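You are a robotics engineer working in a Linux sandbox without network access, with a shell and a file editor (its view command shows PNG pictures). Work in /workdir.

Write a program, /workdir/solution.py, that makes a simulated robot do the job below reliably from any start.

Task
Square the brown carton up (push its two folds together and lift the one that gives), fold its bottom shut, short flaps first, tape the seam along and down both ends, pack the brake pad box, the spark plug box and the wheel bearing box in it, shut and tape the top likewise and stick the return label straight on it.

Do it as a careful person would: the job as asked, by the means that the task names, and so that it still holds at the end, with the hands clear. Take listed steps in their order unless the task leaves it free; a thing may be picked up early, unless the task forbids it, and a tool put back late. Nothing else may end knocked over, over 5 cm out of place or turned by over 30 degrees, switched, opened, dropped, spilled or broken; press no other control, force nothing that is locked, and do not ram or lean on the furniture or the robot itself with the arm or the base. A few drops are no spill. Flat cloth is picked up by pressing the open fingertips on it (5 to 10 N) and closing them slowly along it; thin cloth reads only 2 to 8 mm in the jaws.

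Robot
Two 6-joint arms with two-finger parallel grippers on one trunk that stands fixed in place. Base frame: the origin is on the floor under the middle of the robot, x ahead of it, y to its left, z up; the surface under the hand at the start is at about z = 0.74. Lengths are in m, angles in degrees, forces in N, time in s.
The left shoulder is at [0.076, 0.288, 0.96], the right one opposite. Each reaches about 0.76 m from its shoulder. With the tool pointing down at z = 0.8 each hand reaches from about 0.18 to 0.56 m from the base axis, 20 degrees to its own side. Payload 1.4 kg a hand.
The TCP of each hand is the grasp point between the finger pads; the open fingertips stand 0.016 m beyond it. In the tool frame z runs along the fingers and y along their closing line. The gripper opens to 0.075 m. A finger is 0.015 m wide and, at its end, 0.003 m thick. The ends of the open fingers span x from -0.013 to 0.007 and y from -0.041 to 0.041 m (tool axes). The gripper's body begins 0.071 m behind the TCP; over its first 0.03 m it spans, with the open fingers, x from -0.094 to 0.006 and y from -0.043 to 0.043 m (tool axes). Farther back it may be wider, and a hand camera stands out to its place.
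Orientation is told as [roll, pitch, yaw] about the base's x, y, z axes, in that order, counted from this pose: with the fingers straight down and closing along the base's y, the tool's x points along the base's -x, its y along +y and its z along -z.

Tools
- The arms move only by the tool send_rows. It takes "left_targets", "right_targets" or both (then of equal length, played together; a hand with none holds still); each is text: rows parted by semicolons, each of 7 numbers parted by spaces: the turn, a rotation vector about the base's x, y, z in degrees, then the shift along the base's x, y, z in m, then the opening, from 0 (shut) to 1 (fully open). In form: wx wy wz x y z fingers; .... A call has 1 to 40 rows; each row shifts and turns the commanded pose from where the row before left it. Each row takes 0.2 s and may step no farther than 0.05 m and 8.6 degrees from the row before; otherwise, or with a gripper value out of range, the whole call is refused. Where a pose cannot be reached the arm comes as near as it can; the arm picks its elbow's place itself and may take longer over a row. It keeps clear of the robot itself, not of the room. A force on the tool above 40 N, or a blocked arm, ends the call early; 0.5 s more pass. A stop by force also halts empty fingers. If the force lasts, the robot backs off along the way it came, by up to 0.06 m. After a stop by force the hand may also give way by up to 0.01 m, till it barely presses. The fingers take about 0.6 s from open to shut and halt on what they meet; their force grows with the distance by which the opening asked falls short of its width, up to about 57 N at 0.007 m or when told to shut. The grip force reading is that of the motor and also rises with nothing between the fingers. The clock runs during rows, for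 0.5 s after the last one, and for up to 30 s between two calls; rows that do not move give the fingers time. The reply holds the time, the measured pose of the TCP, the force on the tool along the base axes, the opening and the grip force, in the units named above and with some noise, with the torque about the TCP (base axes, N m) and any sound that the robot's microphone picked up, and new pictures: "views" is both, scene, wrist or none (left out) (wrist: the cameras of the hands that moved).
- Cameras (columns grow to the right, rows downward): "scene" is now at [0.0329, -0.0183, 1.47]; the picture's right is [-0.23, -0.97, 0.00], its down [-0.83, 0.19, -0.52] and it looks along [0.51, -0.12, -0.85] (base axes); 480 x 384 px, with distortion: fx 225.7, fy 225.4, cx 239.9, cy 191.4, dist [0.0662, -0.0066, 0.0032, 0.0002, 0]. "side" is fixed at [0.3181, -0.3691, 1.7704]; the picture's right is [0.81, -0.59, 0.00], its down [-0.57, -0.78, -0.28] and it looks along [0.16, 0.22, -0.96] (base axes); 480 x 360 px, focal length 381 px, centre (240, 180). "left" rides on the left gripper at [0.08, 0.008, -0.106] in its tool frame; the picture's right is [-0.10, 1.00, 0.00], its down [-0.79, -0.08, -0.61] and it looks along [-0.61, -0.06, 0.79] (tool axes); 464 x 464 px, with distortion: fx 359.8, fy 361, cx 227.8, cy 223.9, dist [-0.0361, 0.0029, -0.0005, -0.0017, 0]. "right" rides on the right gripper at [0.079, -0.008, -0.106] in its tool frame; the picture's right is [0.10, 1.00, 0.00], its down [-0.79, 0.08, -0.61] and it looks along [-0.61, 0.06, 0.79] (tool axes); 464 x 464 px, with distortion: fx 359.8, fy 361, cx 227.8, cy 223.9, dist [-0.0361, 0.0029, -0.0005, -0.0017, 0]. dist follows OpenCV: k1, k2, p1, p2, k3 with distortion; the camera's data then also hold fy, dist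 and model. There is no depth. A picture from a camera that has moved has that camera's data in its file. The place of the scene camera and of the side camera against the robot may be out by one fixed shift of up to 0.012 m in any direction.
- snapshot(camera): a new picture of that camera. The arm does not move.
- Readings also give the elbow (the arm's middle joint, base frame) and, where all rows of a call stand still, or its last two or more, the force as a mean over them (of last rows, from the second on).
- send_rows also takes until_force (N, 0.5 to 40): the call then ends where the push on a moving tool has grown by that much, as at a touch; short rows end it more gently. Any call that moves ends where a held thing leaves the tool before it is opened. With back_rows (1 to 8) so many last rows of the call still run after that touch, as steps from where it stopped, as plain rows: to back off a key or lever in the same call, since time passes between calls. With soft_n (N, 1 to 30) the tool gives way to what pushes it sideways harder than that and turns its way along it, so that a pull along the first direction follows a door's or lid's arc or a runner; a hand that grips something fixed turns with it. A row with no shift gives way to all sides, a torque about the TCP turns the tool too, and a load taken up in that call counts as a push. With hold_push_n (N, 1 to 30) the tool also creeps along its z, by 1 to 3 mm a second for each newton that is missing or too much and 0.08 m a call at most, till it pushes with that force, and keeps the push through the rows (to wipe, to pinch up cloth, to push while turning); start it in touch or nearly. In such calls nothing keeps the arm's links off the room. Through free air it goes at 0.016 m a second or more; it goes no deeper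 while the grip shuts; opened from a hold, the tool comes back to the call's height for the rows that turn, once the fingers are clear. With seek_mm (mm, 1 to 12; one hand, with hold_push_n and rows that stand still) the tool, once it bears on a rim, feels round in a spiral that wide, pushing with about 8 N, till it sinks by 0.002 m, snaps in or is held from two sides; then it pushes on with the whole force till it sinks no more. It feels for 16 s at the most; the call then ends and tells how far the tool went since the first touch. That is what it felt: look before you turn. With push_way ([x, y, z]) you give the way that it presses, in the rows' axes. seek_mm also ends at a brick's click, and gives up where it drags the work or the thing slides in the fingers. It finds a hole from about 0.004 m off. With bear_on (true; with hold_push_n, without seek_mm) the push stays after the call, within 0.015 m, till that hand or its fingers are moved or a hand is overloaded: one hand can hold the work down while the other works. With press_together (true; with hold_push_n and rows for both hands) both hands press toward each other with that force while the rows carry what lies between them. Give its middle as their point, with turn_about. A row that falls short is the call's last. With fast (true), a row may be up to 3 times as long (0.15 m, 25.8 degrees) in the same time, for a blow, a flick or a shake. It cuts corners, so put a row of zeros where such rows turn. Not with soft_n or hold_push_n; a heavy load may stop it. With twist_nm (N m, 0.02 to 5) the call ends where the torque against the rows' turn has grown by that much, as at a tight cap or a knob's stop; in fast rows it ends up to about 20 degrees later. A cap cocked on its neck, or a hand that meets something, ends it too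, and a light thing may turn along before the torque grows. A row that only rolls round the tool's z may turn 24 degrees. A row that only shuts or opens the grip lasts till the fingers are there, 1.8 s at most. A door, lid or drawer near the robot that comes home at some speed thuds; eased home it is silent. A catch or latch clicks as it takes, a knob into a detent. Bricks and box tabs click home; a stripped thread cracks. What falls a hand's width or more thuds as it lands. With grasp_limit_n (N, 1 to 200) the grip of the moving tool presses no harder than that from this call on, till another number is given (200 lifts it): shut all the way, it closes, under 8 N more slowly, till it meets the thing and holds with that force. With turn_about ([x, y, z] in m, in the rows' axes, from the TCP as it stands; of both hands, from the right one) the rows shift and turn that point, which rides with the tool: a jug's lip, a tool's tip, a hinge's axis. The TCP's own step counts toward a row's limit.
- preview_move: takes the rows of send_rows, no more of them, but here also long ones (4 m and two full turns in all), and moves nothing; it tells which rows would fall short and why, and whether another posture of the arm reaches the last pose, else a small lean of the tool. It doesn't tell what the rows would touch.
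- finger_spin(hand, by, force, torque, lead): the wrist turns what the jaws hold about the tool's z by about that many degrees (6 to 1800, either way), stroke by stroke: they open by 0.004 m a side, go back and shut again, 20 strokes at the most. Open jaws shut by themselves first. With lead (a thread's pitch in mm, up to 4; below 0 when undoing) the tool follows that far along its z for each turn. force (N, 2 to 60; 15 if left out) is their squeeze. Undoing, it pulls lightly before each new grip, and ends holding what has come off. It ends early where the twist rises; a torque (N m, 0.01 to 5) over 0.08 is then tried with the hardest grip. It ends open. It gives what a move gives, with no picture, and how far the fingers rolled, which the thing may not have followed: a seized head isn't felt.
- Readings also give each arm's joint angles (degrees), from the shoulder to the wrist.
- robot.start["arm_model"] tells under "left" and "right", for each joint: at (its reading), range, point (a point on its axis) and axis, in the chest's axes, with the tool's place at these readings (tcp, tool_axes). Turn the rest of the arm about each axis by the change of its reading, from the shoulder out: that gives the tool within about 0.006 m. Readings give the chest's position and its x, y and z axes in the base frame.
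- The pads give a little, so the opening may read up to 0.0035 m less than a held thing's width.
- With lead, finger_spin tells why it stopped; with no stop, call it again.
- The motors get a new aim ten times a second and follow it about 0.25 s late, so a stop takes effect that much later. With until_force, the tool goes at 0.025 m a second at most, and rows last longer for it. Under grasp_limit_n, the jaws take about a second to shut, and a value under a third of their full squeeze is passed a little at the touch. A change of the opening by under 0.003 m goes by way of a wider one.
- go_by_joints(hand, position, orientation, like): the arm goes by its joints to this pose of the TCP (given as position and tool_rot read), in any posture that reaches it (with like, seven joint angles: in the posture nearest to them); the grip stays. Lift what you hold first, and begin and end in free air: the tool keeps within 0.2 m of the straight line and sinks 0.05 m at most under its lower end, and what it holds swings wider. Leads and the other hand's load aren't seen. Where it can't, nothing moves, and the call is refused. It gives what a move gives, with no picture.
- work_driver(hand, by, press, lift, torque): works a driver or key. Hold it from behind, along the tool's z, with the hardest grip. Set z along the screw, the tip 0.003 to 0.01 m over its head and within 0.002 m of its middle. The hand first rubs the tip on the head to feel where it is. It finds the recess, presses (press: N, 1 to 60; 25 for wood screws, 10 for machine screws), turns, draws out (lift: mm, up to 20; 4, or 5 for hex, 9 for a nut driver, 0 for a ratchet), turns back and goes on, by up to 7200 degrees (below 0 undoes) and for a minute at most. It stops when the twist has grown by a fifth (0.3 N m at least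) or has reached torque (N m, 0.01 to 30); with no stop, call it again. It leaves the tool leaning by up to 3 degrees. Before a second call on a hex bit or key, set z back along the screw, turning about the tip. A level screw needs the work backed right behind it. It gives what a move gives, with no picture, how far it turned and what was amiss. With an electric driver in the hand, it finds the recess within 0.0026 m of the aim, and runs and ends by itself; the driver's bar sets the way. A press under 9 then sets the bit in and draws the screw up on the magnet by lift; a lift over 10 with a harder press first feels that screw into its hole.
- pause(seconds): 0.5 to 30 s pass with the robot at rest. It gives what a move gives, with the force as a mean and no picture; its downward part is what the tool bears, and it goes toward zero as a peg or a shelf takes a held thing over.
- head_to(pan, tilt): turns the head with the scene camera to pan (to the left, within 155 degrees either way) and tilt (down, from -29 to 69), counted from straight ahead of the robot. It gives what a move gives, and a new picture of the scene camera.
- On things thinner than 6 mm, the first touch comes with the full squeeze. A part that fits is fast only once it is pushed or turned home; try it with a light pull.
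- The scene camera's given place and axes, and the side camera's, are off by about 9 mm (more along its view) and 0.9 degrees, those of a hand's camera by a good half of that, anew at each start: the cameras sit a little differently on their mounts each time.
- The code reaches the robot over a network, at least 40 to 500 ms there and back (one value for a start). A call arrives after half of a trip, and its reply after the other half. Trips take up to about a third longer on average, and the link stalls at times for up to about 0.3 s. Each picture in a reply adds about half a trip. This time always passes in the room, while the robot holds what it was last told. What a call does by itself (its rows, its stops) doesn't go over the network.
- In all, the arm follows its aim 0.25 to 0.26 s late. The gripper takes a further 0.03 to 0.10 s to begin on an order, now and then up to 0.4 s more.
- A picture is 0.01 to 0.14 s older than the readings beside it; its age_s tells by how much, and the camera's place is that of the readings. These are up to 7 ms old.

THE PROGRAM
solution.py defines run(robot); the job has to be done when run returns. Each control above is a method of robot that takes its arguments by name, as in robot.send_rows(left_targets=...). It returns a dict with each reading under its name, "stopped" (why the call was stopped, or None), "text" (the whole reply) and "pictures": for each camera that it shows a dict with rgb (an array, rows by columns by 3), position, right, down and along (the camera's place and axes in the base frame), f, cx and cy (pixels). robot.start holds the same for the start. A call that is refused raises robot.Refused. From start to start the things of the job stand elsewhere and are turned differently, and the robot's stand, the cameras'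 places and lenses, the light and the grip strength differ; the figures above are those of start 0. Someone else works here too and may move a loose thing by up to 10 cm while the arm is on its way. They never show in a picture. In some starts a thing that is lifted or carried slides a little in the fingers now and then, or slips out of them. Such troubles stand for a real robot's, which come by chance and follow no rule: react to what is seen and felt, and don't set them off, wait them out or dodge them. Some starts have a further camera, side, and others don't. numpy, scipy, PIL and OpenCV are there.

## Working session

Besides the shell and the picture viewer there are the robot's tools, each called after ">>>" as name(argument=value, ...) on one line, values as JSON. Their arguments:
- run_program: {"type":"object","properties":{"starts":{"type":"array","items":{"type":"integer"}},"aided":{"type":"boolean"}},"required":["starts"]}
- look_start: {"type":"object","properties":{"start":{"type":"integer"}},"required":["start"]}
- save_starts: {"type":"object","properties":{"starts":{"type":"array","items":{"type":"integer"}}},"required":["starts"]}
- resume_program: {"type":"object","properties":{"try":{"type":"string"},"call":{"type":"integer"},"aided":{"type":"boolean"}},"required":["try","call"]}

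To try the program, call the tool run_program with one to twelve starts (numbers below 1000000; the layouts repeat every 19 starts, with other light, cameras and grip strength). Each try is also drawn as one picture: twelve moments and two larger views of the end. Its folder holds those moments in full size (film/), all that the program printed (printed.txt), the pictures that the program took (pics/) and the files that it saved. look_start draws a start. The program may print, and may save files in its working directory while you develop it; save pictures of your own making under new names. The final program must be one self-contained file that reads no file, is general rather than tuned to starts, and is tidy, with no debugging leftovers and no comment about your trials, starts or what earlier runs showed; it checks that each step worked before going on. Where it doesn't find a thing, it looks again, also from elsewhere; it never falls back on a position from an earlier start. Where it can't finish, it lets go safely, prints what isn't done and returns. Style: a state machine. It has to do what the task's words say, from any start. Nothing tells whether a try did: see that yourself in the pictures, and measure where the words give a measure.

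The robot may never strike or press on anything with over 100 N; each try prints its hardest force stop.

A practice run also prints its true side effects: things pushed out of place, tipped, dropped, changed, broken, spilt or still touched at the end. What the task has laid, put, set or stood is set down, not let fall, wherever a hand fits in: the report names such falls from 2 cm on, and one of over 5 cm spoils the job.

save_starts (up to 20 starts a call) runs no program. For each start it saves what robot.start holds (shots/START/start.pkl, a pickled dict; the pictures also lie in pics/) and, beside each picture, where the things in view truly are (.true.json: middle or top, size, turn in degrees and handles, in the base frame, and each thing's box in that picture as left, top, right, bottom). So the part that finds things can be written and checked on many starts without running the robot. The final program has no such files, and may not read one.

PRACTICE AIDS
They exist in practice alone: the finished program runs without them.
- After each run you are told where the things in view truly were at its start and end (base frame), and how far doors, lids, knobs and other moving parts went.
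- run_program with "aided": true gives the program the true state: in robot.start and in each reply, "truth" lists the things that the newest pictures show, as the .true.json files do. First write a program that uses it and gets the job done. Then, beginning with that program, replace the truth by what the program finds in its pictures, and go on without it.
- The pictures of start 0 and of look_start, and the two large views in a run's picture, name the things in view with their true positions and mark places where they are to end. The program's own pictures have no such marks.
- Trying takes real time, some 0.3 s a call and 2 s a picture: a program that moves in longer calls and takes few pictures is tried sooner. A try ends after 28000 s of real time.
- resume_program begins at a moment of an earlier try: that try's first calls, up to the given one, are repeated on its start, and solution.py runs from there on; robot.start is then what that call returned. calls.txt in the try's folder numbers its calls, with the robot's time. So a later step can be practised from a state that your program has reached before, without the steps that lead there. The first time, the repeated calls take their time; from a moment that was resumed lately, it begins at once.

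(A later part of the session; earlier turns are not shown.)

```bash
cd /workdir; cat src/a_geo.py src/b_body.py
```

```text
import math
from collections import namedtuple

import cv2
import numpy as np
from scipy.optimize import least_squares
from scipy.spatial.transform import Rotation

X, Y, Z = np.eye(3)
HANDS = ('left', 'right')
SIDE = {'left': 1, 'right': -1}
OTHER = {'left': 'right', 'right': 'left'}
DOWN = np.diag([-1.0, 1.0, -1.0])
TIP = 0.016


# ---------------------------------------------------------------- geometry

def vec(*values):
    return np.array(values, float)


def unit(v):
    return v / np.linalg.norm(v, axis=-1, keepdims=True)


def turn(degrees):
    """The rotation matrix of a rotation vector given in degrees."""
    return Rotation.from_rotvec(np.radians(degrees)).as_matrix()


def turn_of(R):
    return np.degrees(Rotation.from_matrix(R).as_rotvec())


def yawed(degrees):
    return turn(degrees * Z)


def heading(v):
    return math.degrees(math.atan2(v[1], v[0]))


def wrap(degrees, period=360.0):
    return (degrees + period / 2) % period - period / 2


def tool(roll, pitch, yaw):
    """The tool's axes (as columns) for an orientation as the robot tells it."""
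    return Rotation.from_euler('xyz', [roll, pitch, yaw], degrees=True).as_matrix() @ DOWN


def behind(tip, R):
    """The TCP that puts the fingertips at tip."""
    return tip - TIP * R[..., 2]


Block = namedtuple('Block', 'centre axes half')


def distance_to(points, block):
    """Signed distance of points from a block."""
    d = np.abs((points - block.centre) @ block.axes) - block.half
    return np.linalg.norm(np.maximum(d, 0), axis=-1) + np.minimum(d.max(-1), 0)


def outline(block):
    """Eighty points round a block's middle plane."""
    k = np.linspace(-1, 1, 20)
    rim = np.vstack([np.c_[k, 0 * k + s, 0 * k] for s in (1, -1)] + [np.c_[0 * k + s, k, 0 * k] for s in (1, -1)])
    return block.centre + (rim * block.half) @ block.axes.T


# ---------------------------------------------------------------- the arms

def hand_spheres(opening):
    """Spheres (x, y, z, radius) that cover the gripper, in tool axes. The fingertips come first."""
    gap = 0.0375 * opening
    finger = [(-0.007, 0.001, 0.012, 0.004), (0.002, 0.001, 0.012, 0.004), (-0.017, 0.003, -0.002, 0.005),
              (0.001, 0.003, -0.002, 0.005), (-0.032, 0.005, -0.018, 0.007), (-0.016, 0.005, -0.018, 0.007),
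              (0.0, 0.006, -0.018, 0.007), (-0.048, 0.008, -0.035, 0.009), (-0.025, 0.009, -0.035, 0.01),
              (-0.003, 0.011, -0.035, 0.011), (-0.072, 0.016, -0.058, 0.014), (-0.04, 0.018, -0.057, 0.016),
              (-0.007, 0.02, -0.057, 0.016)]
    spheres = [(x, s * (gap + y), z, r) for x, y, z, r in finger for s in (1, -1)]
    spheres += [(x, y, -0.083, 0.016) for x in (-0.08, -0.044, -0.008) for y in (-0.029, 0, 0.029)]
    spheres += [(-0.044, 0, z, 0.034) for z in (-0.11, -0.14, -0.17)]
    spheres += [(x, 0, -0.117, 0.009) for x in (0.005, 0.02, 0.035, 0.05, 0.065)] + [(0.087, 0, -0.113, 0.021)]
    return np.array(spheres)


class Arm:
    """Closed-form kinematics of one arm, derived from the model that the robot gives.

    Angles (radians): heading, lean of the upper arm, elbow, wrist pitch, wrist swing and wrist roll.
    """
    JOINTS = [0, 1, 3, 4, 5, 6]
    STIFFNESS = vec(80, 80, 80, 12, 12, 12)

    def __init__(self, model, chest):
        at, span, point, axis = (np.array(model[k], float)[self.JOINTS] for k in ('at', 'range', 'point', 'axis'))
        point, tcp, R = point + chest, np.array(model['tcp']) + chest, np.array(model['tool_axes']).T
        reach = np.linalg.lstsq(np.column_stack([R[:, 2], -axis[4]]), point[4] - point[5], rcond=None)[0][0]
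        wrist = point[5] + reach * R[:, 2]
        self.base = vec(point[0][0], point[0][1], point[1][2])
        self.offset = np.linalg.norm(point[1] - self.base)
        self.links = np.linalg.norm([point[2] - point[1], point[3] - point[2], wrist - point[3]], axis=1)
        self.wrist = R.T @ (wrist - tcp)
        q = self.angles(tcp, R)[0]
        sense = np.sign((self.chain(q)[3] * axis).sum(1))
        self.limits = np.sort(q[:, None] + sense[:, None] * np.radians(span - at[:, None]), axis=1)

    def angles(self, p, R):
        """The joint angles for TCP poses, and the length that the arm has to spare there."""
        w = p + R @ self.wrist - self.base
        yaw = np.arctan2(w[..., 1], w[..., 0])
        out = np.stack([np.cos(yaw), np.sin(yaw), 0 * yaw], -1)
        z = R[..., 2]
        swing = np.arcsin(np.clip((z * np.cross(Z, out)).sum(-1), -1, 1))
        pitch = np.arctan2((z * out).sum(-1), -z[..., 2])
        hinge = -out * np.cos(pitch)[..., None] - Z * np.sin(pitch)[..., None]
        roll = np.arctan2((hinge * R[..., 1]).sum(-1), (hinge * R[..., 0]).sum(-1))
        a, b, c = self.links
        r = np.hypot(w[..., 0], w[..., 1]) - self.offset - c * np.sin(pitch)
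        h = w[..., 2] + c * np.cos(pitch)
        far = np.hypot(r, h)
        lean = np.arctan2(r, h) - np.arccos(np.clip((a * a + far * far - b * b) / (2 * a * far), -1, 1))
        elbow = np.pi - np.arccos(np.clip((a * a + b * b - far * far) / (2 * a * b), -1, 1))
        return np.stack([yaw, lean, elbow, np.pi - pitch - lean - elbow, swing, roll], -1), a + b - far

    def room(self, p, R):
        """Degrees left to the nearest joint limit; below zero, the pose is out of reach."""
        q, spare = self.angles(p, R)
        to_limit = np.degrees(np.minimum(q - self.limits[:, 0], self.limits[:, 1] - q)).min(-1)
        return np.minimum(np.minimum(to_limit, spare * 1500), 80 - np.degrees(np.abs(q[..., 4])))

    def eased(self, p, R):
        """The nearest pose that keeps off the limits of the wrist and of the reach; it keeps the place if it can."""
        for _ in range(8):
            q, spare = self.angles(p, R)
            within = np.clip(q, self.limits[:, 0] + 0.04, self.limits[:, 1] - 0.04)
            if spare < 0.004:
                points = self.chain(q)[2]
                p = p + (0.0045 - spare) * unit(points[1] - points[3])
            elif np.abs(q - within).max() > 0.002:
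                R = self.chain(within)[1]
            else:
                break
        return self.chain(within)[:2] if spare >= 0.004 else (p, R)

    def chain(self, q):
        """TCP, tool axes, and a point and the axis of each joint."""
        yaw, lean, elbow, bend, swing, roll = (q[..., i, None] for i in range(6))
        out = np.cos(yaw) * X + np.sin(yaw) * Y
        across = np.cross(Z, out)
        pitch = np.pi - bend - lean - elbow
        shoulder = self.base + self.offset * out
        middle = shoulder + self.links[0] * (np.sin(lean) * out + np.cos(lean) * Z)
        end = middle + self.links[1] * (np.sin(lean + elbow) * out + np.cos(lean + elbow) * Z)
        link = np.sin(pitch) * out - np.cos(pitch) * Z
        wrist = end + self.links[2] * link
        z = np.cos(swing) * link + np.sin(swing) * across
        hinge = -np.cos(pitch) * out - np.sin(pitch) * Z
        x = np.cos(roll) * hinge - np.sin(roll) * np.cross(z, hinge)
        R = np.stack([x, np.cross(z, x), z], -1)
        points = np.stack([self.base + 0 * out, shoulder, middle, end, wrist, wrist], -2)
        return wrist - R @ self.wrist, R, points, np.stack([Z + 0 * out, across, across, across, -hinge, -z], -2)

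    def pushing(self, p, R, loads):
        """The command under which the soft arm rests at (p, R) while it exerts these (point, force) loads."""
        q = self.angles(p, R)[0]
        _, _, points, axes = self.chain(q)
        torque = sum(np.cross(axes, at - points) @ force for at, force in loads)
        return self.chain(q + torque / self.STIFFNESS)[:2]

    def spheres(self, q, carried):
        """Centres and radii of spheres that cover the arm and what is fixed to its tool."""
        p, R, points, axes = self.chain(q)
        _, shoulder, middle, end, wrist, _ = (points[..., i, :] for i in range(6))
        top = axes[..., 4, :]
        links = [wrist + 0.04 * top, wrist + 0.07 * top, end + 0.05 * top, end]
        links += [middle + k * (end - middle) for k in (0.8, 0.6, 0.4, 0.2, 0.0)]
        links += [shoulder + k * (middle - shoulder) for k in (0.75, 0.5, 0.25, 0.0)]
        on_tool = p[..., None, :] + carried[:, :3] @ np.swapaxes(R, -1, -2)
        radii = np.r_[carried[:, 3], 0.036, 0.036, 0.032, 0.045, [0.043] * 4, 0.06, [0.045] * 3, 0.06]
        return np.concatenate([on_tool, np.stack(links, -2)], -2), radii


class Trouble(Exception):
    """A step did not work."""


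class NoWay(Trouble):
    """No collision-free way was found."""


TABLE = 0.74
FIXTURES = [Block(vec(0.5, 0, TABLE - 0.2), np.eye(3), vec(1, 2, 0.2)),
            Block(vec(-0.04, 0, 0.7), np.eye(3), vec(0.2, 0.42, 0.2)),
            Block(vec(-0.04, 0, 1.2), np.eye(3), vec(0.06, 0.05, 0.3))]


class Body:
    """The robot's calls, the commanded poses that persist between them, and moves that keep clear of things."""

    def __init__(self, robot):
        self.robot = robot
        self.reading = robot.start
        self.arms = {h: Arm(robot.start['arm_model'][h], np.array(robot.start['chest position'])) for h in HANDS}
        self.aim = {h: self.pose(h) for h in HANDS}
        self.opening = {h: 1.0 for h in HANDS}
        self.load = {h: np.zeros((0, 4)) for h in HANDS}
        self.random = np.random.default_rng(0)

    def call(self, name, **arguments):
        try:
            reply = getattr(self.robot, name)(**arguments)
        except self.robot.Refused as refusal:
            raise Trouble('a call was refused: %s' % refusal)
        self.reading = {**self.reading, **reply}
        return reply

    def pose(self, h):
        return np.array(self.reading[h + '_position']), tool(*self.reading[h + '_tool_rot'])

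    def force(self, h):
        return np.array(self.reading[h + '_ft_force'])

    def width(self, h):
        return self.reading[h + '_opening']

    def follow(self, paths, step=0.04, swing=8.0, rest=0, **options):
        """Send the hands through lists of poses, side by side. A third entry in a pose sets the opening."""
        paths = {h: [path] if isinstance(path, tuple) else list(path) for h, path in paths.items()}
        rows, aims = {h: [] for h in paths}, {h: [] for h in paths}
        now, opening = dict(self.aim), dict(self.opening)
        for i in range(max(map(len, paths.values()))):
            goals = {h: path[min(i, len(path) - 1)] for h, path in paths.items()}
            goals = {h: self.arms[h].eased(*goal[:2]) + goal[2:] for h, goal in goals.items()}
            moves = {h: (turn_of(goals[h][1] @ now[h][1].T), goals[h][0] - now[h][0]) for h in paths}
            count = max(1, *(math.ceil(max(np.linalg.norm(w) / swing, np.linalg.norm(d) / step)) for w, d in moves.values()))
            for h, (w, d) in moves.items():
                opening[h] = goals[h][2] if len(goals[h]) > 2 else opening[h]
                rows[h] += [np.r_[w / count, d / count, opening[h]]] * count
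                aims[h] += [(now[h][0] + d * k / count, turn(w * k / count) @ now[h][1]) for k in range(1, count + 1)]
                now[h] = goals[h][:2]
        for h in paths:
            rows[h] += [np.r_[np.zeros(6), opening[h]]] * rest
            aims[h] += aims[h][-1:] * rest
        total = len(next(iter(rows.values())))
        for first in range(0, total, 40):
            last = min(first + 40, total)
            text = {h + '_targets': ';'.join(' '.join('%.6f' % v for v in row) for row in rows[h][first:last]) for h in paths}
            reply = self.call('send_rows', views='none', **text, **options)
            cut_short = reply['stopped'] or any('out of reach' in key for key in reply)
            for h in paths:
                self.aim[h] = self.pose(h) if cut_short else aims[h][last - 1]
                self.opening[h] = rows[h][last - 1][6]
            if cut_short:
                raise Trouble('a move was cut short: %s' % (reply['stopped'] or 'out of reach'))

    def track(self, ways, limit=15.0, gain=0.8, loads=None, **options):
        """Follow poses one by one, adding to each command what the soft arms lagged behind the one before."""
        lag = {h: np.zeros(6) for h in ways[0]} if loads is None else loads
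        for way in ways:
            goal = {h: self.arms[h].angles(*way[h][:2])[0] for h in way}
            self.follow({h: (*self.arms[h].chain(goal[h] + lag[h])[:2], *way[h][2:]) for h in way}, **options)
            for h in way:
                lag[h] = lag[h] + gain * (goal[h] - self.arms[h].angles(*self.pose(h))[0])
                lag[h] *= min(1.0, limit / max(np.linalg.norm(self.force(h)), 1.0))
        return lag

    def grip(self, h, opening, **options):
        self.follow({h: (*self.aim[h], opening)}, **options)

    def shift(self, moves, **options):
        self.follow({h: (self.aim[h][0] + d, self.aim[h][1]) for h, d in moves.items()}, **options)

    def cover(self, h, opening=None):
        return np.vstack([hand_spheres(self.opening[h] if opening is None else opening), self.load[h]])

    def gaps(self, h, q, blocks, opening=None, other=None):
        """For joint angles q, each sphere's gap to the blocks and to the other arm, and the spheres' centres."""
        centres, radii = self.arms[h].spheres(q, self.cover(h, opening))
        gap = np.min([distance_to(centres, block) for block in blocks + FIXTURES], axis=0)
        gap[..., -2:] = 1.0
        if other is not False:
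            arm = self.arms[OTHER[h]]
            spots, sizes = arm.spheres(arm.angles(*(other or self.pose(OTHER[h])))[0], self.cover(OTHER[h]))
            large = sizes > 0.0135
            large[:2] = True
            square = (centres ** 2).sum(-1)[..., None] + (spots[large] ** 2).sum(-1) - 2 * centres @ spots[large].T
            gap = np.minimum(gap, (np.sqrt(np.maximum(square, 0)) - sizes[large]).min(-1) - 0.01)
        return gap - radii, centres

    def route(self, h, start, goal, blocks, margin=0.025):
        """Joint angles along a way from start to goal that keeps off the blocks."""
        arm = self.arms[h]
        ends = np.array([arm.angles(*start)[0], arm.angles(*goal)[0]])
        end_gaps, end_centres = self.gaps(h, ends, blocks)
        low, high = np.minimum(arm.limits[:, 0] + 0.1, ends.min(0)), np.maximum(arm.limits[:, 1] - 0.1, ends.max(0))
        low[2], low[4], high[4] = min(0.4, ends[:, 2].min()), min(-1.3, ends[:, 4].min()), max(1.3, ends[:, 4].max())

        def ways(vias, count):
            knots = np.concatenate([np.tile(ends[0], (len(vias), 1, 1)), vias, np.tile(ends[1], (len(vias), 1, 1))], 1)
            k = np.arange(1, count + 1)[:, None] / count
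            return np.concatenate([knots[:, i, None] * (1 - k) + knots[:, i + 1, None] * k for i in range(3)], 1)

        def rate(vias, count=9):
            q = ways(vias, count)
            gap, centres = self.gaps(h, q, blocks)
            near = [end_gaps[i] + 0.25 * np.linalg.norm(centres - end_centres[i], axis=-1) for i in (0, 1)]
            lack = np.maximum(np.minimum(margin, np.minimum(*near)) - gap, 0).max(-1)
            length = np.linalg.norm(np.diff(q, axis=1, prepend=np.tile(ends[0], (len(q), 1, 1))) * [1, 1, 1, .5, .5, .3], axis=-1)
            return length.sum(1) + 150 * lack.max(1) + 300 * lack.mean(1), lack.max(1)

        straight = ends[0] + vec(1 / 3, 2 / 3)[:, None] * (ends[1] - ends[0])
        best = straight
        if rate(best[None], 16)[1][0] > 0.003:
            lifts = [vec(0, -a, -b, 0, 0, 0) for a in (0.1, 0.3, 0.6) for b in (-0.3, 0, 0.25, 0.5)]
            pool = np.array([base + lift for base in (straight, ends) for lift in lifts] + [straight])
            for spread in (0.4, 0.3, 0.2, 0.15, 0.1, 0.07, 0.05, 0.03):
                pool = np.clip(pool, low, high)
                elite = pool[np.argsort(rate(pool)[0])[:4]]
                best = elite[0]
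                if spread < 0.15 and rate(best[None], 16)[1][0] < 0.003:
                    break
                noise = self.random.normal(0, spread, (36, 2, 6)) * (self.random.random((36, 2, 6)) < 0.5)
                pool = np.concatenate([elite, np.repeat(elite, 9, 0) + noise])
            if rate(best[None], 16)[1][0] > 0.7 * margin:
                raise NoWay('no free way for the %s hand' % h)
        return np.vstack([ends[0], ways(best[None], 30)[0]])

    def travel(self, h, goal, blocks, step=0.045, swing=8.0):
        """Take one hand to a pose through free air."""
        p, R = self.arms[h].chain(self.route(h, self.aim[h], goal[:2], blocks))[:2]
        cost = np.maximum(np.linalg.norm(np.diff(p, axis=0), axis=1) / step,
                          np.linalg.norm(turn_of(R[1:] @ R[:-1].transpose(0, 2, 1)), axis=1) / swing)
        marks, spent = [], 0
        for i, c in enumerate(cost):
            if spent + c > 1:
                marks.append(i)
                spent = 0
            spent += c
        self.follow({h: [(p[i], R[i]) for i in marks] + [goal]}, step=step * 1.02, swing=swing * 1.02)

    def worth(self, h, p, R, scenes, opening=None, others=None, margin=0.015, touching=True):
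        """How good each way (first axis) through poses (second axis) is: 1 for ample room, below 0 for none.

        scenes holds the blocks at each pose. Fingers that are touching need less room toward their tips.
        """
        room = self.arms[h].room(p, R).min(-1)
        worth = np.minimum(room / 10, 1.0) - 5 * (room < 2)
        able = np.nonzero(room >= 2)[0]
        for k, blocks in enumerate(scenes if len(able) else []):
            q = self.arms[h].angles(p[able, k], R[able, k])[0]
            gap = self.gaps(h, q, blocks, opening, others[k] if others else False)[0]
            need = np.full(gap.shape[-1], margin)
            if touching:
                gap[:, :4] = 1.0
                need[4:26] = np.minimum(margin, 0.15 * (TIP - hand_spheres(0)[4:26, 2]))
            worth[able] = np.minimum(worth[able], (gap / need).min(-1))
        return worth

    def bearing(self, h, tip, R, force):
        """The command under which the fingertips rest at tip and exert that force."""
        return self.arms[h].pushing(behind(tip, R), R, [(tip, force)])

    def tip(self, h):
        p, R = self.pose(h)
        return p + TIP * R[:, 2]

    def bring(self, goals, blocks):
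        """Take the hands to their poses one after the other, setting the opening first."""
        for order in (list(goals), list(goals)[::-1]):
            try:
                for h in order:
                    if len(goals[h]) > 2 and abs(goals[h][2] - self.opening[h]) > 0.01:
                        self.opening[h] = goals[h][2]
                    if np.linalg.norm(goals[h][0] - self.aim[h][0]) + np.abs(goals[h][1] - self.aim[h][1]).sum() > 1e-3:
                        self.travel(h, goals[h], blocks)
                return
            except NoWay as trouble:
                failure = trouble
        raise failure


def side_by_side(ways):
    """A list of poses for each hand, from a list of moments that each hold a pose for each hand."""
    return {h: [way[h] for way in ways] for h in ways[0]}


def leaning(toward, tilt, spin=0):
    return leanings([tilt], [toward], [spin])[0]


def leanings(tilts, headings, spins):
    """Tool axes for each tilt from straight down, toward each heading, with each spin about the fingers."""
    grid = np.array(np.meshgrid(headings, tilts, spins, indexing='ij')).reshape(3, -1).T
    return Rotation.from_euler('ZYZ', grid * [1, -1, 1], degrees=True).as_matrix() @ DOWN
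```

```bash
cd /workdir; cat src/c_model.py src/e_job.py
```

```text
# ---------------------------------------------------------------- the carton

LENGTH, WIDTH, HEIGHT, FLAP, CARD = 0.24, 0.17, 0.101, 0.085, 0.004


class Carton:
    """The squared carton. Its axes run along the seam, across it, and toward the end that is worked on."""

    def __init__(self, centre, axes, flaps=(0, 0, 0, 0), legs=True):
        self.centre, self.axes, self.flaps, self.legs = centre, axes, list(flaps), legs

    def at(self, *local):
        return self.centre + self.axes @ vec(*local)

    def hinge(self, i):
        """Middle of a flap's hinge, the way out from its wall, and half its length; 0 and 1 are the short flaps."""
        sign, long = 1 - 2 * (i % 2), i > 1
        out = sign * self.axes[:, int(long)]
        middle = self.centre + out * (WIDTH if long else LENGTH) / 2 + self.axes[:, 2] * (HEIGHT / 2 - (0 if long else CARD))
        return middle, out, (LENGTH if long else WIDTH - 2 * CARD) / 2

    def flap_axes(self, i, angle):
        """The way from hinge to edge of a flap that is folded by angle, and the normal of its outer face."""
        out, up, a = self.hinge(i)[1], self.axes[:, 2], math.radians(angle)
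        return up * math.cos(a) - out * math.sin(a), out * math.cos(a) + up * math.sin(a)

    def flap_block(self, i, angle):
        middle, _, half = self.hinge(i)
        along, normal = self.flap_axes(i, angle)
        return Block(middle + along * FLAP / 2, np.column_stack([along, normal, np.cross(along, normal)]), vec(FLAP / 2, CARD / 2, half))

    def trunk(self):
        legs = FLAP if self.legs else 0
        return Block(self.at(0, 0, -legs / 2), self.axes, vec(LENGTH + CARD, WIDTH + CARD, HEIGHT + CARD + legs) / 2)

    def walls(self):
        _, _, half = self.trunk()
        depth = self.trunk().centre
        return [Block(depth + s * self.axes[:, k] * (half[k] - CARD / 2), self.axes, np.where(np.arange(3) == k, CARD / 2, half))
                for k in (0, 1) for s in (1, -1)]

    def blocks(self, hollow=False, without=()):
        flaps = [self.flap_block(i, a) for i, a in enumerate(self.flaps) if i not in without]
        return flaps + (self.walls() if hollow else [self.trunk()])

    def hull(self):
        """One block round all of it."""
        rise = FLAP * math.cos(math.radians(min(min(self.flaps), 90)))
        centre, axes, half = self.trunk()
        return Block(centre + axes[:, 2] * rise / 2, axes, half + Z * rise / 2)

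    def moved(self, centre, axes):
        return Carton(centre, axes, self.flaps, self.legs)

    def settled(self, x, y, axes):
        """The carton with these axes, resting on the table at (x, y)."""
        trial = self.moved(vec(x, y, 0), axes)
        centre, _, half = trial.hull()
        return self.moved(vec(x, y, TABLE - centre[2] + np.abs(axes[2]) @ half), axes)

    def way_to(self, goal, count, lift):
        """Poses on the way to goal that stay that far above the table."""
        swing, way = turn_of(goal.axes @ self.axes.T), []
        for k in np.linspace(0, 1, count):
            low = self.settled(*(self.centre + k * (goal.centre - self.centre))[:2], turn(k * swing) @ self.axes)
            way.append(low.moved(low.centre + lift * Z, low.axes))
        return [self] + way + [goal]

    def touching(self, i, angle, R, radius, station=0.0):
        """Where the fingertips are when fingers with axes R lie against the outer face of a flap."""
        along, normal = self.flap_axes(i, angle)
        outline = (FINGER_OUTLINE - TIP * Z) @ R.T
        standoff = np.where(radius + outline @ along <= FLAP, CARD / 2 - outline @ normal, -1).max()
        return self.hinge(i)[0] + station * self.axes[:, int(i < 2)] + radius * along + standoff * normal

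    def end_on(self, i, tilt):
        """Tool axes that lean in over an end wall, with the jaws across the seam."""
        out = self.hinge(i)[1]
        z = -Z * math.cos(math.radians(tilt)) - out * math.sin(math.radians(tilt))
        y = np.cross(out, Z)
        return np.column_stack([np.cross(y, z), y, z])


def finger_outline():
    """Points along the edges of the shut fingers, in tool axes."""
    z, knots = np.linspace(TIP, -0.06, 26), [-TIP, 0.002, 0.018, 0.035, 0.06]
    back = np.interp(-z, knots, [-0.010, -0.021, -0.038, -0.056, -0.086])
    thick = np.interp(-z, knots, [0.003, 0.008, 0.013, 0.021, 0.036])
    return np.vstack([np.column_stack([x + 0 * z, s * k * thick, z]) for x, k in ((back, 0.8), (0.006, 1)) for s in (1, -1)])


FINGER_OUTLINE = finger_outline()
Blank = namedtuple('Blank', 'fold axes angle')
Blank.__doc__ = """The carton before it is square: the middle of its left fold on the table, axes with x from the right
fold to the left one, and the angle by which its narrow walls have risen."""


def blank_block(blank):
    lean, rise = WIDTH * math.cos(math.radians(blank.angle)), WIDTH * math.sin(math.radians(blank.angle)) + 0.008
    left, right = max(0, -lean), -LENGTH - max(0, lean)
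    return Block(blank.fold + blank.axes @ vec((left + right) / 2, 0, rise / 2), blank.axes, vec(left - right, HEIGHT + 2 * FLAP, rise) / 2)


# ---------------------------------------------------------------- the tape gun

ROLLER, GUN_WEIGHT = vec(0.105, -0.058, 0), 3.6
GUN_SPHERES = np.array([(0.03 * math.cos(a), 0.03 * math.sin(a), 0, 0.033) for a in np.arange(6) * math.pi / 3]
                       + [(0.105, -0.058, w, 0.013) for w in (-0.015, 0.015)] + [(0.07, -0.035, 0, 0.028)]
                       + [(u, -0.0255, 0, 0.017) for u in (-0.12, -0.145, -0.172)])


def compose(a, b):
    return a[0] + a[1] @ b[0], a[1] @ b[1]


def invert(a):
    return -a[1].T @ a[0], a[1].T


def gun_blocks(gun):
    """A gun's pose is its hub, and axes with x from the handle to the head and z along the hub."""
    return [Block(gun[0] + gun[1] @ vec(0.03, -0.005, 0), gun[1], vec(0.087, 0.062, 0.029)),
            Block(gun[0] + gun[1] @ vec(-0.125, -0.0255, 0), gun[1], vec(0.063, 0.011, 0.017))]


def gun_grasp(pitch, backward):
    """The tool's pose in the gun's axes."""
    return vec(-0.09, -0.0255, -0.004), tool(0, -pitch, 0) @ yawed(180 * backward)


def gun_rolling(roller, way, lean):
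    """The gun upright on its roller, its handle leaning by that many degrees along the way."""
    along = -Z * math.cos(math.radians(lean)) - way * math.sin(math.radians(lean))
    hub = np.cross(Z, way)
    axes = np.column_stack([along, np.cross(hub, along), hub])
    return roller - axes @ ROLLER, axes


# ---------------------------------------------------------------- the job

PARKED = {h: (vec(0.17, 0.55 * SIDE[h], 1.02), tool(0, -15, 60 * SIDE[h])) for h in HANDS}
SHORT_FLAP_PLACE, LONG_FLAP_PLACE, TAPING_PLACE = (-0.13, 84), (-0.18, 64), (-0.22, 123)


class Job:
    """The state machine. Each state is a method that returns the name of the next one."""

    def __init__(self, body, eyes):
        self.body, self.eyes = body, eyes
        self.things, self.gun, self.gun_home, self.work_x = {}, None, None, None
        self.blank, self.carton, self.face = None, None, 'bottom'

    # ------------------------------------------------------------ helpers

    def obstacles(self, without=()):
        """Blocks for all but the carton."""
        blocks = [block for name, block in self.things.items() if name not in without]
        return blocks + (gun_blocks(self.gun) if self.gun and 'gun' not in without else [])

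    def everything(self):
        own = self.carton.blocks(hollow=True) if self.carton else [blank_block(self.blank)] if self.blank else []
        return self.obstacles() + own

    def room_at(self, spots, spheres):
        """For each spot, the least gap between the things on the table and these spheres when shifted there."""
        return np.min([distance_to(spots[:, None] + spheres[:, :3], block) - spheres[:, 3] for block in self.obstacles()], axis=(0, 2))

    def park(self):
        self.body.bring(PARKED, self.everything())

    def see_blank(self):
        self.park()
        self.blank = self.eyes.blank(self.blank)
        return self.blank

    def see_carton(self):
        self.park()
        self.carton = self.eyes.carton(self.carton)
        return self.carton

    def place(self, where):
        """The carton as near to a working place as the things on the table let it be."""
        y, toward = where
        spots = np.array([vec(self.work_x + dx, y + dy, TABLE + 0.01) for dx in np.arange(-0.02, 0.04, 0.01) for dy in np.arange(-0.15, 0.04, 0.01)])
        half = vec(LENGTH / 2 + 0.01, WIDTH / 2 + (0.03 if toward < 100 else 0), 0)
        room = self.room_at(spots, np.c_[outline(Block(0 * Z, yawed(toward), half)), np.zeros(80)])
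        spot = spots[np.argmax(np.minimum(room, 0.025) - 0.1 * np.linalg.norm(spots[:, :2] - (self.work_x, y), axis=1))]
        return self.carton.settled(*spot[:2], yawed(toward))

    def is_at(self, where, reach, degrees):
        goal = self.place(where)
        return (np.linalg.norm((goal.centre - self.carton.centre)[:2]) < reach
                and abs(wrap(heading(self.carton.axes[:, 0]) - where[1])) < degrees)

    def best_axes(self, h, options, tips, blocks, opening=0):
        """The first of these tool axes that leaves about the most room with the fingertips at each of the tips."""
        R = np.repeat(options[:, None], len(tips), 1)
        worth = self.body.worth(h, behind(np.array(tips), R), R, [blocks] * len(tips), opening)
        return options[np.argmax(worth > worth.max() - 0.1)]

    def clasp(self, h, way):
        """The best way for a hand to bear on its end wall all along a way: its worth, tool axes in the carton's, and opening.

        Two fingertips across the wall keep the carton from turning and shearing; shut fingers reach farther round.
        """
        tips, found = np.array([pose.at(SIDE[h] * (LENGTH / 2 + 0.008), 0, 0) for pose in way]), []
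        for opening, slants in ((0.65, (25, 33, 41, 50)), (0, (45, 55, 62, 68))):
            options, liking = [], []
            for slant in np.radians(slants):
                for around in np.radians(np.arange(0, 360, 10)):
                    lean = vec(0, math.cos(around), math.sin(around))
                    z = -SIDE[h] * X * math.cos(slant) - lean * math.sin(slant)
                    for flat in (np.cross(X, lean), np.cross(lean, X)):
                        options.append(np.column_stack([np.cross(flat, z), flat, z] if opening else [flat, np.cross(z, flat), z]))
                        liking.append(0.3 + 0.3 * abs(lean[2]) if opening else 0)
            R = np.array([[pose.axes @ option for pose in way] for option in options])
            worth = self.body.worth(h, behind(tips, R), R, [self.obstacles() + pose.blocks() for pose in way], opening, margin=0.01)
            worth = np.minimum(worth, 0.8) + liking
            found.append((worth.max(), options[np.argmax(worth)], opening))
        return max(found, key=lambda option: option[0])

    def carry(self, goal, lift, squeeze=9.0):
        """Clasp the carton by its end walls and set it down at goal. The hands may leave the last of a tipping to it."""
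        body, start = self.body, self.carton
        swing, plans = turn_of(goal.axes @ start.axes.T), []
        tipping = np.linalg.norm(swing[:2]) > 45
        for short in (0, 8, 16, 24) if tipping else (0,):
            way = start.way_to(goal.moved(goal.centre, goal.axes @ turn(-short * X)), 6, lift)
            way[-1] = start.settled(*goal.centre[:2], way[-1].axes)
            found = {h: self.clasp(h, way) for h in HANDS}
            plans.append((min(option[0] for option in found.values()) - short / 60, way, found))
            if plans[-1][0] > 1:
                break
        worth, way, found = max(plans, key=lambda plan: plan[0])
        print('   clasp', round(worth, 2), [(found[h][1][:, 2].round(2), found[h][2]) for h in HANDS], turn_of(way[-1].axes @ goal.axes.T).round())  # DEV
        if worth < -0.5:
            raise NoWay('the hands have no room to clasp the carton')

        def holding(pose, force=0.0, gap=0.0, weight=0.0):
            return {h: (*body.bearing(h, pose.at(SIDE[h] * (LENGTH / 2 + 0.005 + gap), 0, 0), pose.axes @ found[h][1],
                                      weight * Z - SIDE[h] * force * pose.axes[:, 0]), found[h][2]) for h in HANDS}

        body.bring(holding(start, gap=0.03), self.everything())
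        body.track([holding(start, gap=0.02), holding(start, gap=0.012)], step=0.015)
        body.follow(holding(start, squeeze), step=0.012, swing=3, rest=1)
        self.carton, down = goal, goal.moved(goal.centre - 0.005 * Z, way[-1].axes)
        body.follow(side_by_side([holding(pose, squeeze, weight=1.0) for pose in way[1:-1]]), step=0.02, swing=5)
        body.follow(side_by_side([holding(way[-1], squeeze), holding(down, squeeze)]), step=0.008, swing=3)
        body.follow(side_by_side([holding(down), holding(down, gap=0.03)]), step=0.012, swing=3)

    def carry_by_flap(self, goal):
        """Take the empty carton to goal by a long flap; a clasp would crush it while it is open at both ends."""
        body, way = self.body, self.carton.way_to(goal, 6, 0.012)

        def pinching(pose, i, slant, bend, depth=0.035):
            radial, normal = pose.flap_axes(i, bend)
            z = pose.axes[:, 0] * math.sin(math.radians(slant)) - radial * math.cos(math.radians(slant))
            y = normal * (1 if i == 2 else -1)
            R = np.column_stack([np.cross(y, z), y, z])
            return behind(pose.hinge(i)[0] - 0.01 * pose.axes[:, 0] + (FLAP - depth) * radial, R), R

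        grips = [(i, slant, bend) for bend in (0, 8, 16, 24) for i in (2, 3) for slant in (40, 30, 50, 58)]
        shares = np.r_[0, np.linspace(0, 1, 6) ** 2, 1]
        poses = [[pinching(pose, i, slant, bend * k) for pose, k in zip(way, shares)] for i, slant, bend in grips]
        p, R = (np.array([[pose[k] for pose in path] for path in poses]) for k in (0, 1))
        worth = body.worth('right', p, R, [self.obstacles() + pose.blocks(without=(2, 3)) for pose in way], 0.5, margin=0.01)
        best = np.argmax(worth > worth.max() - 0.15)
        print('   pinch', grips[best], worth[best].round(2))  # DEV
        if worth[best] < 0:
            raise NoWay('the hand has no room at the long flaps')
        (i, slant, bend), path = grips[best], poses[best]
        body.bring({'right': (*pinching(way[0], i, slant, 0, -0.025), 0.7)}, self.everything())
        body.track([{'right': pinching(way[0], i, slant, 0, depth)} for depth in (-0.015, 0.015, 0.035)], step=0.02)
        body.grip('right', 0, grasp_limit_n=30)
        if body.width('right') < 0.0008:
            raise Trouble('the hand missed the flap')
        self.carton = goal
        body.follow({'right': path[1:-1]}, step=0.02, swing=5)
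        body.track([{'right': path[-2]}, {'right': (path[-1][0] - 0.004 * Z, path[-1][1])}], step=0.008)
        body.grip('right', 0.7, grasp_limit_n=200)
        body.follow({'right': pinching(goal, i, slant, bend / 2, -0.03)}, step=0.02)

    def shift_carton(self, where, state):
        if self.face == 'bottom' and max(self.carton.flaps[:2]) < 80:
            self.carry_by_flap(self.place(where))
        else:
            self.carry(self.place(where), 0.002)
        self.see_carton()
        return state

    # ------------------------------------------------------------ states: squaring

    def survey(self):
        """Look at the table, then show the fingertips to the camera so that it agrees with the hands."""
        self.park()
        self.things, self.gun, edge = self.eyes.survey()
        self.blank = self.eyes.blank(None)
        for x, y, z in ((0.42, -0.2, 0.82), (0.44, -0.17, 0.94), (0.33, -0.17, 0.94)):
            poses = {h: (behind(vec(x, y + 0.09 * SIDE[h], z), R), R, 0) for h in HANDS for R in [leaning(-80 * SIDE[h], 45, 90 * SIDE[h])]}
            self.body.bring(poses, self.everything())
            self.eyes.note_fingertips()
        self.park()
        self.things, self.gun, edge = self.eyes.survey()
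        self.gun_home, self.blank = self.gun, self.eyes.blank(self.blank)
        self.work_x = float(np.clip(edge + 0.12, 0.39, 0.43))
        while self.work_x > edge + 0.1 and distance_to(vec(self.work_x + 0.13, -0.25, 0.78), self.things['stand']) < 0.04:
            self.work_x -= 0.01
        return 'straighten'

    def straighten(self):
        """Drag the flat carton under two fingertips until its folds lie left and right, with room for the hands."""
        body, blank = self.body, self.blank
        middle, error = blank_block(blank).centre, wrap(90 - heading(blank.axes[:, 0]))
        spots = np.array([vec(self.work_x + x, y, middle[2]) for x in np.arange(-0.03, 0.07, 0.01) for y in np.arange(-0.38, -0.13, 0.01)])

        def rating(spots, swing):
            axes, last = yawed(swing) @ blank.axes, abs(error - swing) < 10
            spheres = [np.c_[outline(Block(0 * Z, axes, blank_block(blank).half)), np.zeros(80)]]
            for h in HANDS if last else ():
                R, cover = axes @ yawed(-90) @ tool(-18 * SIDE[h], -10, 0), hand_spheres(0)
                spheres.append(np.c_[behind(0.215 * SIDE[h] * axes[:, 0], R) + cover[:, :3] @ R.T, cover[:, 3]])
            return np.minimum(self.room_at(spots, np.vstack(spheres)), 0.02) - 0.12 * np.abs(spots - (self.work_x + 0.02, -0.2, middle[2])) @ (1, 0.4, 0)

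        if blank.angle > 12 or abs(error) < 8 and rating(middle[None], 0)[0] > rating(spots, error).max() - 0.009:
            return 'square'
        swing = np.clip(error, -32, 32)
        stops = [middle] + [spots[np.argmax(rating(spots, k * swing))] for k in (0.5, 1)]

        def tip(h, k):
            centre = vec(*(np.interp(k, [0, 0.5, 1], [stop[i] for stop in stops]) for i in (0, 1)), TABLE + 0.01)
            return centre + yawed(swing * (k - 0.5)) @ (0.1 * SIDE[h] * Y)

        axes = {h: self.best_axes(h, leanings((25, 35, 48), 10 - SIDE[h] * vec(50, 25, 75), (0, 45, -45, 90, -90)),
                                  [tip(h, k) for k in (0, 0.5, 1)], self.obstacles()) for h in HANDS}

        def pressing(k, force, height=0.0):
            return {h: (*body.bearing(h, tip(h, k) + height * Z, axes[h], -force * Z), 0) for h in HANDS}

        body.bring(pressing(0, 0, 0.04), self.everything())
        body.follow(pressing(0, 7), step=0.012)
        body.follow(side_by_side([pressing(k, 7) for k in (0.25, 0.5, 0.75, 1)]), step=0.015)
        body.follow(pressing(1, 0, 0.05), step=0.02)
        self.blank = Blank(stops[-1] + yawed(swing) @ (blank.fold - middle), yawed(swing) @ blank.axes, blank.angle)
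        self.see_blank()
        return 'straighten'

    def square(self):
        """Push the folds together, lift the right one, and bend the walls past square so that they spring back to it."""
        body, blank = self.body, self.blank
        frame, first = blank.axes @ yawed(-90), blank.angle if blank.angle > 12 else 0

        fold = blank.fold

        def holding(angle, push, gap=0.0, height=0.0, down=0.0, slid=0.0):
            a, radius = math.radians(angle), np.interp(angle, [0, 25, 60, 100], [0.171, 0.168, 0.158, 0.148])
            origin, floating = fold - slid * blank.axes[:, 0], height > 0 or slid > 0
            chord = vec(0, LENGTH + WIDTH * math.cos(a), -WIDTH * math.sin(a))
            right = origin + frame @ vec(0, -LENGTH - radius * math.cos(a) - gap, radius * math.sin(a) + height - 0.004)
            left = origin + frame @ vec(0, 0.004 + gap, height + (0.012 if slid else -0.002))
            force = push * unit(chord) * (1, 1, angle > 24) - down * Z
            roll = np.interp(angle, [45, 65, 95, 120], [14, 22, 42, 60]), np.interp(angle, [25, 80], [14, 28])
            return {'left': (*body.bearing('left', left, frame @ tool(-roll[0], -10, 0), frame @ vec(0, -0.9 * force[1], -5 * (not floating))), 0),
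                    'right': (*body.bearing('right', right, frame @ tool(roll[1], -10, 0), frame @ force), 0)}

        body.bring(holding(first, 0, 0.025, 0.05), self.everything())
        body.follow(holding(first, 0, 0.025, down=3), step=0.015)
        if not first:
            body.follow(side_by_side([holding(0, 8, down=2), holding(0, 20, down=1)]), step=0.006, swing=3, rest=1)
            middle = (body.tip('left') + body.tip('right')) / 2
            fold = fold + blank.axes[:, 0] * ((middle - fold) @ blank.axes[:, 0] + (LENGTH + WIDTH) / 2)
            fold[2] = body.tip('left')[2] + 0.002
            body.follow(side_by_side([holding(angle, 20) for angle in (6, 12, 18, 24)]), step=0.005, swing=3)
        pushes = {30: 12, 37: 10, 45: 8, 55: 6, 68: 5}
        body.follow(side_by_side([holding(angle, push) for angle, push in pushes.items() if angle > min(first, 60)]), step=0.008, swing=3)
        way = [holding(68, 4.5, slid=slid) for slid in (0.001, 0.06, 0.12)]
        way += [holding(angle, 3, slid=0.12) for angle in (80, 90, 100, 110, 120)]
        body.follow(side_by_side(way), step=0.008, swing=3)
        fold, hinge = (fold - (0.12 + k) * blank.axes[:, 0] for k in (0, LENGTH))
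        body.shift({'left': 0.13 * blank.axes[:, 0] + 0.07 * Z}, step=0.015)

        def bending(angle, force):
            a = math.radians(angle)
            tip = hinge + frame @ vec(0, 0.025, 0) + frame @ vec(0, -math.cos(a), math.sin(a)) * 0.14
            return body.bearing('right', tip, frame @ tool(25, -10, 0), frame @ vec(0, 0.3, -1) * force)

        body.follow({'right': [bending(125, 1), bending(135, 4), bending(140, 8)]}, step=0.008, swing=3, rest=8)
        body.follow({'right': [bending(angle, 0) for angle in (130, 115, 100, 85, 70)]}, step=0.012, swing=3)
        self.blank = Blank(fold + 0.03 * blank.axes[:, 0], blank.axes, 86)
        return 'stand_up' if abs(self.see_blank().angle - 90) < 14 else 'straighten'

    def stand_up(self):
        blank = self.blank
        middle = blank_block(blank).centre
        self.carton = Carton(middle, blank.axes @ turn(-90 * X)).settled(*middle[:2], blank.axes @ turn(-90 * X))
        self.carry_by_flap(self.place(SHORT_FLAP_PLACE))
        self.see_carton()
        return 'fold_short'

    # ------------------------------------------------------------ states: shutting

    def fold_short(self):
        """Fold the short flaps in, and on past level where there is room, so that they stay down."""
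        if not self.is_at(SHORT_FLAP_PLACE, 0.03, 8):
            return self.shift_carton(SHORT_FLAP_PLACE, 'fold_short')
        body, carton = self.body, self.carton
        first, last = carton.flaps[:2], (175, 175 if self.face == 'bottom' else 108)

        def folding(angle, force=0.0, gap=0.0, back=False):
            poses = {}
            for i, h in enumerate(HANDS):
                a = np.clip(angle, 0.59 * (last[i] - 12) - 5 if back else first[i], last[i])
                R = turn(-carton.axes[:, 0] * np.interp(a, [20, 70, 120, 170], [10, 3, 3, 10]))
                R = R @ carton.end_on(i, np.interp(a, [60, 110, 160, 175], [45, 35, 14, 4]))
                normal = carton.flap_axes(i, a)[1]
                tip = carton.touching(i, a, R, np.interp(a, [60, 140], [0.058, 0.05]), -0.008) + gap * normal
                poses[h] = (*body.bearing(h, tip, R, -force * normal), 0.6)
            return poses

        body.bring(folding(0, gap=0.025), self.everything())
        body.track([folding(0, gap=0.012), folding(0, gap=0.004)], step=0.012)
        body.follow(side_by_side([folding(a, np.interp(a, [0, 30, 150], [2, 4.5, 6])) for a in range(10, 181, 11)]), step=0.012, swing=4, rest=1)
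        body.follow(side_by_side([folding(a, back=True) for a in (165, 145, 120, 95, 70, 50)] + [folding(50, gap=0.03, back=True)]), step=0.015)
        carton.flaps[:2] = [0.59 * (a - 12) for a in last]
        flaps = self.see_carton().flaps
        return 'fold_long' if flaps[0] > 88 and flaps[1] > 45 else 'fold_short'

    def fold_long(self):
        """The left hand folds the near flap while the right backs the carton and keeps its short flap down; then they swap."""
        if not self.is_at(LONG_FLAP_PLACE, 0.03, 8):
            return self.shift_carton(LONG_FLAP_PLACE, 'fold_long')
        body, carton = self.body, self.carton
        toward, along, across = heading(carton.axes[:, 0]), *carton.axes.T[:2]
        job = {'left': (2, leaning(toward - 110, 45)), 'right': (3, leaning(toward + 10, 48, -20))}

        def on_flap(h, angle, force=0 * Z, gap=0.0):
            i, R = job[h]
            return (*body.bearing(h, carton.touching(i, angle, R, 0.066, -0.02) + gap * carton.flap_axes(i, angle)[1], R, force), 0)

        def straddling(height, force=0 * Z, gap=0.0, back=0.0):
            tip = carton.at(-0.085 - back, 0.03 - (WIDTH + CARD) / 2 - gap, HEIGHT / 2 - 0.004 + height)
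            return (*body.bearing('right', tip, carton.end_on(1, 57), force), 0.8)

        def fold(h, brace, skew):
            angles, force, goal = np.arange(-20, 111, 2.0), 7.0, 0
            arc = np.array([on_flap(h, a)[0] for a in angles])
            for _ in range(14):
                reached = angles[np.argmin(np.linalg.norm(arc - body.pose(h)[0], axis=1))]
                if reached > 84:
                    return
                force = np.clip(force + 0.12 * (goal - reached), 2, 14)
                goal = min(92, max(goal, reached + 18))
                radial, normal = carton.flap_axes(job[h][0], goal - 8)
                push = -force * normal - 2 * radial
                push += skew * (push @ across) * along
                body.follow({h: on_flap(h, goal, push), OTHER[h]: brace(-push * (1, 1, 0))}, step=0.015)
            raise Trouble('a long flap does not go down')

        body.bring({'right': straddling(0.04, gap=0.026, back=0.07), 'left': on_flap('left', carton.flaps[2], gap=0.025)}, self.everything())
        body.track([{'right': straddling(0.04, gap=0.026, back=back)} for back in (0.055, 0.03)], step=0.015)
        body.follow({'right': [straddling(0.025, -2 * Z, 0.02, 0.005), straddling(0, -5 * Z, 0.012), straddling(0, -5 * Z)],
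                     'left': on_flap('left', carton.flaps[2])}, step=0.012)
        fold('left', lambda force: straddling(0, force - 5 * Z), 0.4)
        body.follow({'left': on_flap('left', 90, -18 * Z), 'right': straddling(0, gap=0.02)}, step=0.015)
        body.follow({'right': straddling(0.04, gap=0.026, back=0.075)}, step=0.02)
        carton.flaps[:3] = 92, 92, 90
        body.bring({'right': on_flap('right', carton.flaps[3], gap=0.025)}, self.everything())
        body.follow({'right': on_flap('right', carton.flaps[3])}, step=0.012)
        fold('right', lambda force: on_flap('left', 90, 0.7 * force - 18 * Z), 0)
        body.follow({h: [on_flap(h, a) for a in (90, 70, 46)] + [on_flap(h, 46, gap=0.025)] for h in HANDS}, step=0.015)
        carton.flaps[2:] = 48, 48
        return 'take_gun' if min(self.see_carton().flaps[2:]) > 35 else 'fold_short'

    def take_gun(self):
        if not self.is_at(TAPING_PLACE, 0.025, 5):
            return self.shift_carton(TAPING_PLACE, 'take_gun')
        return 'tape'
```

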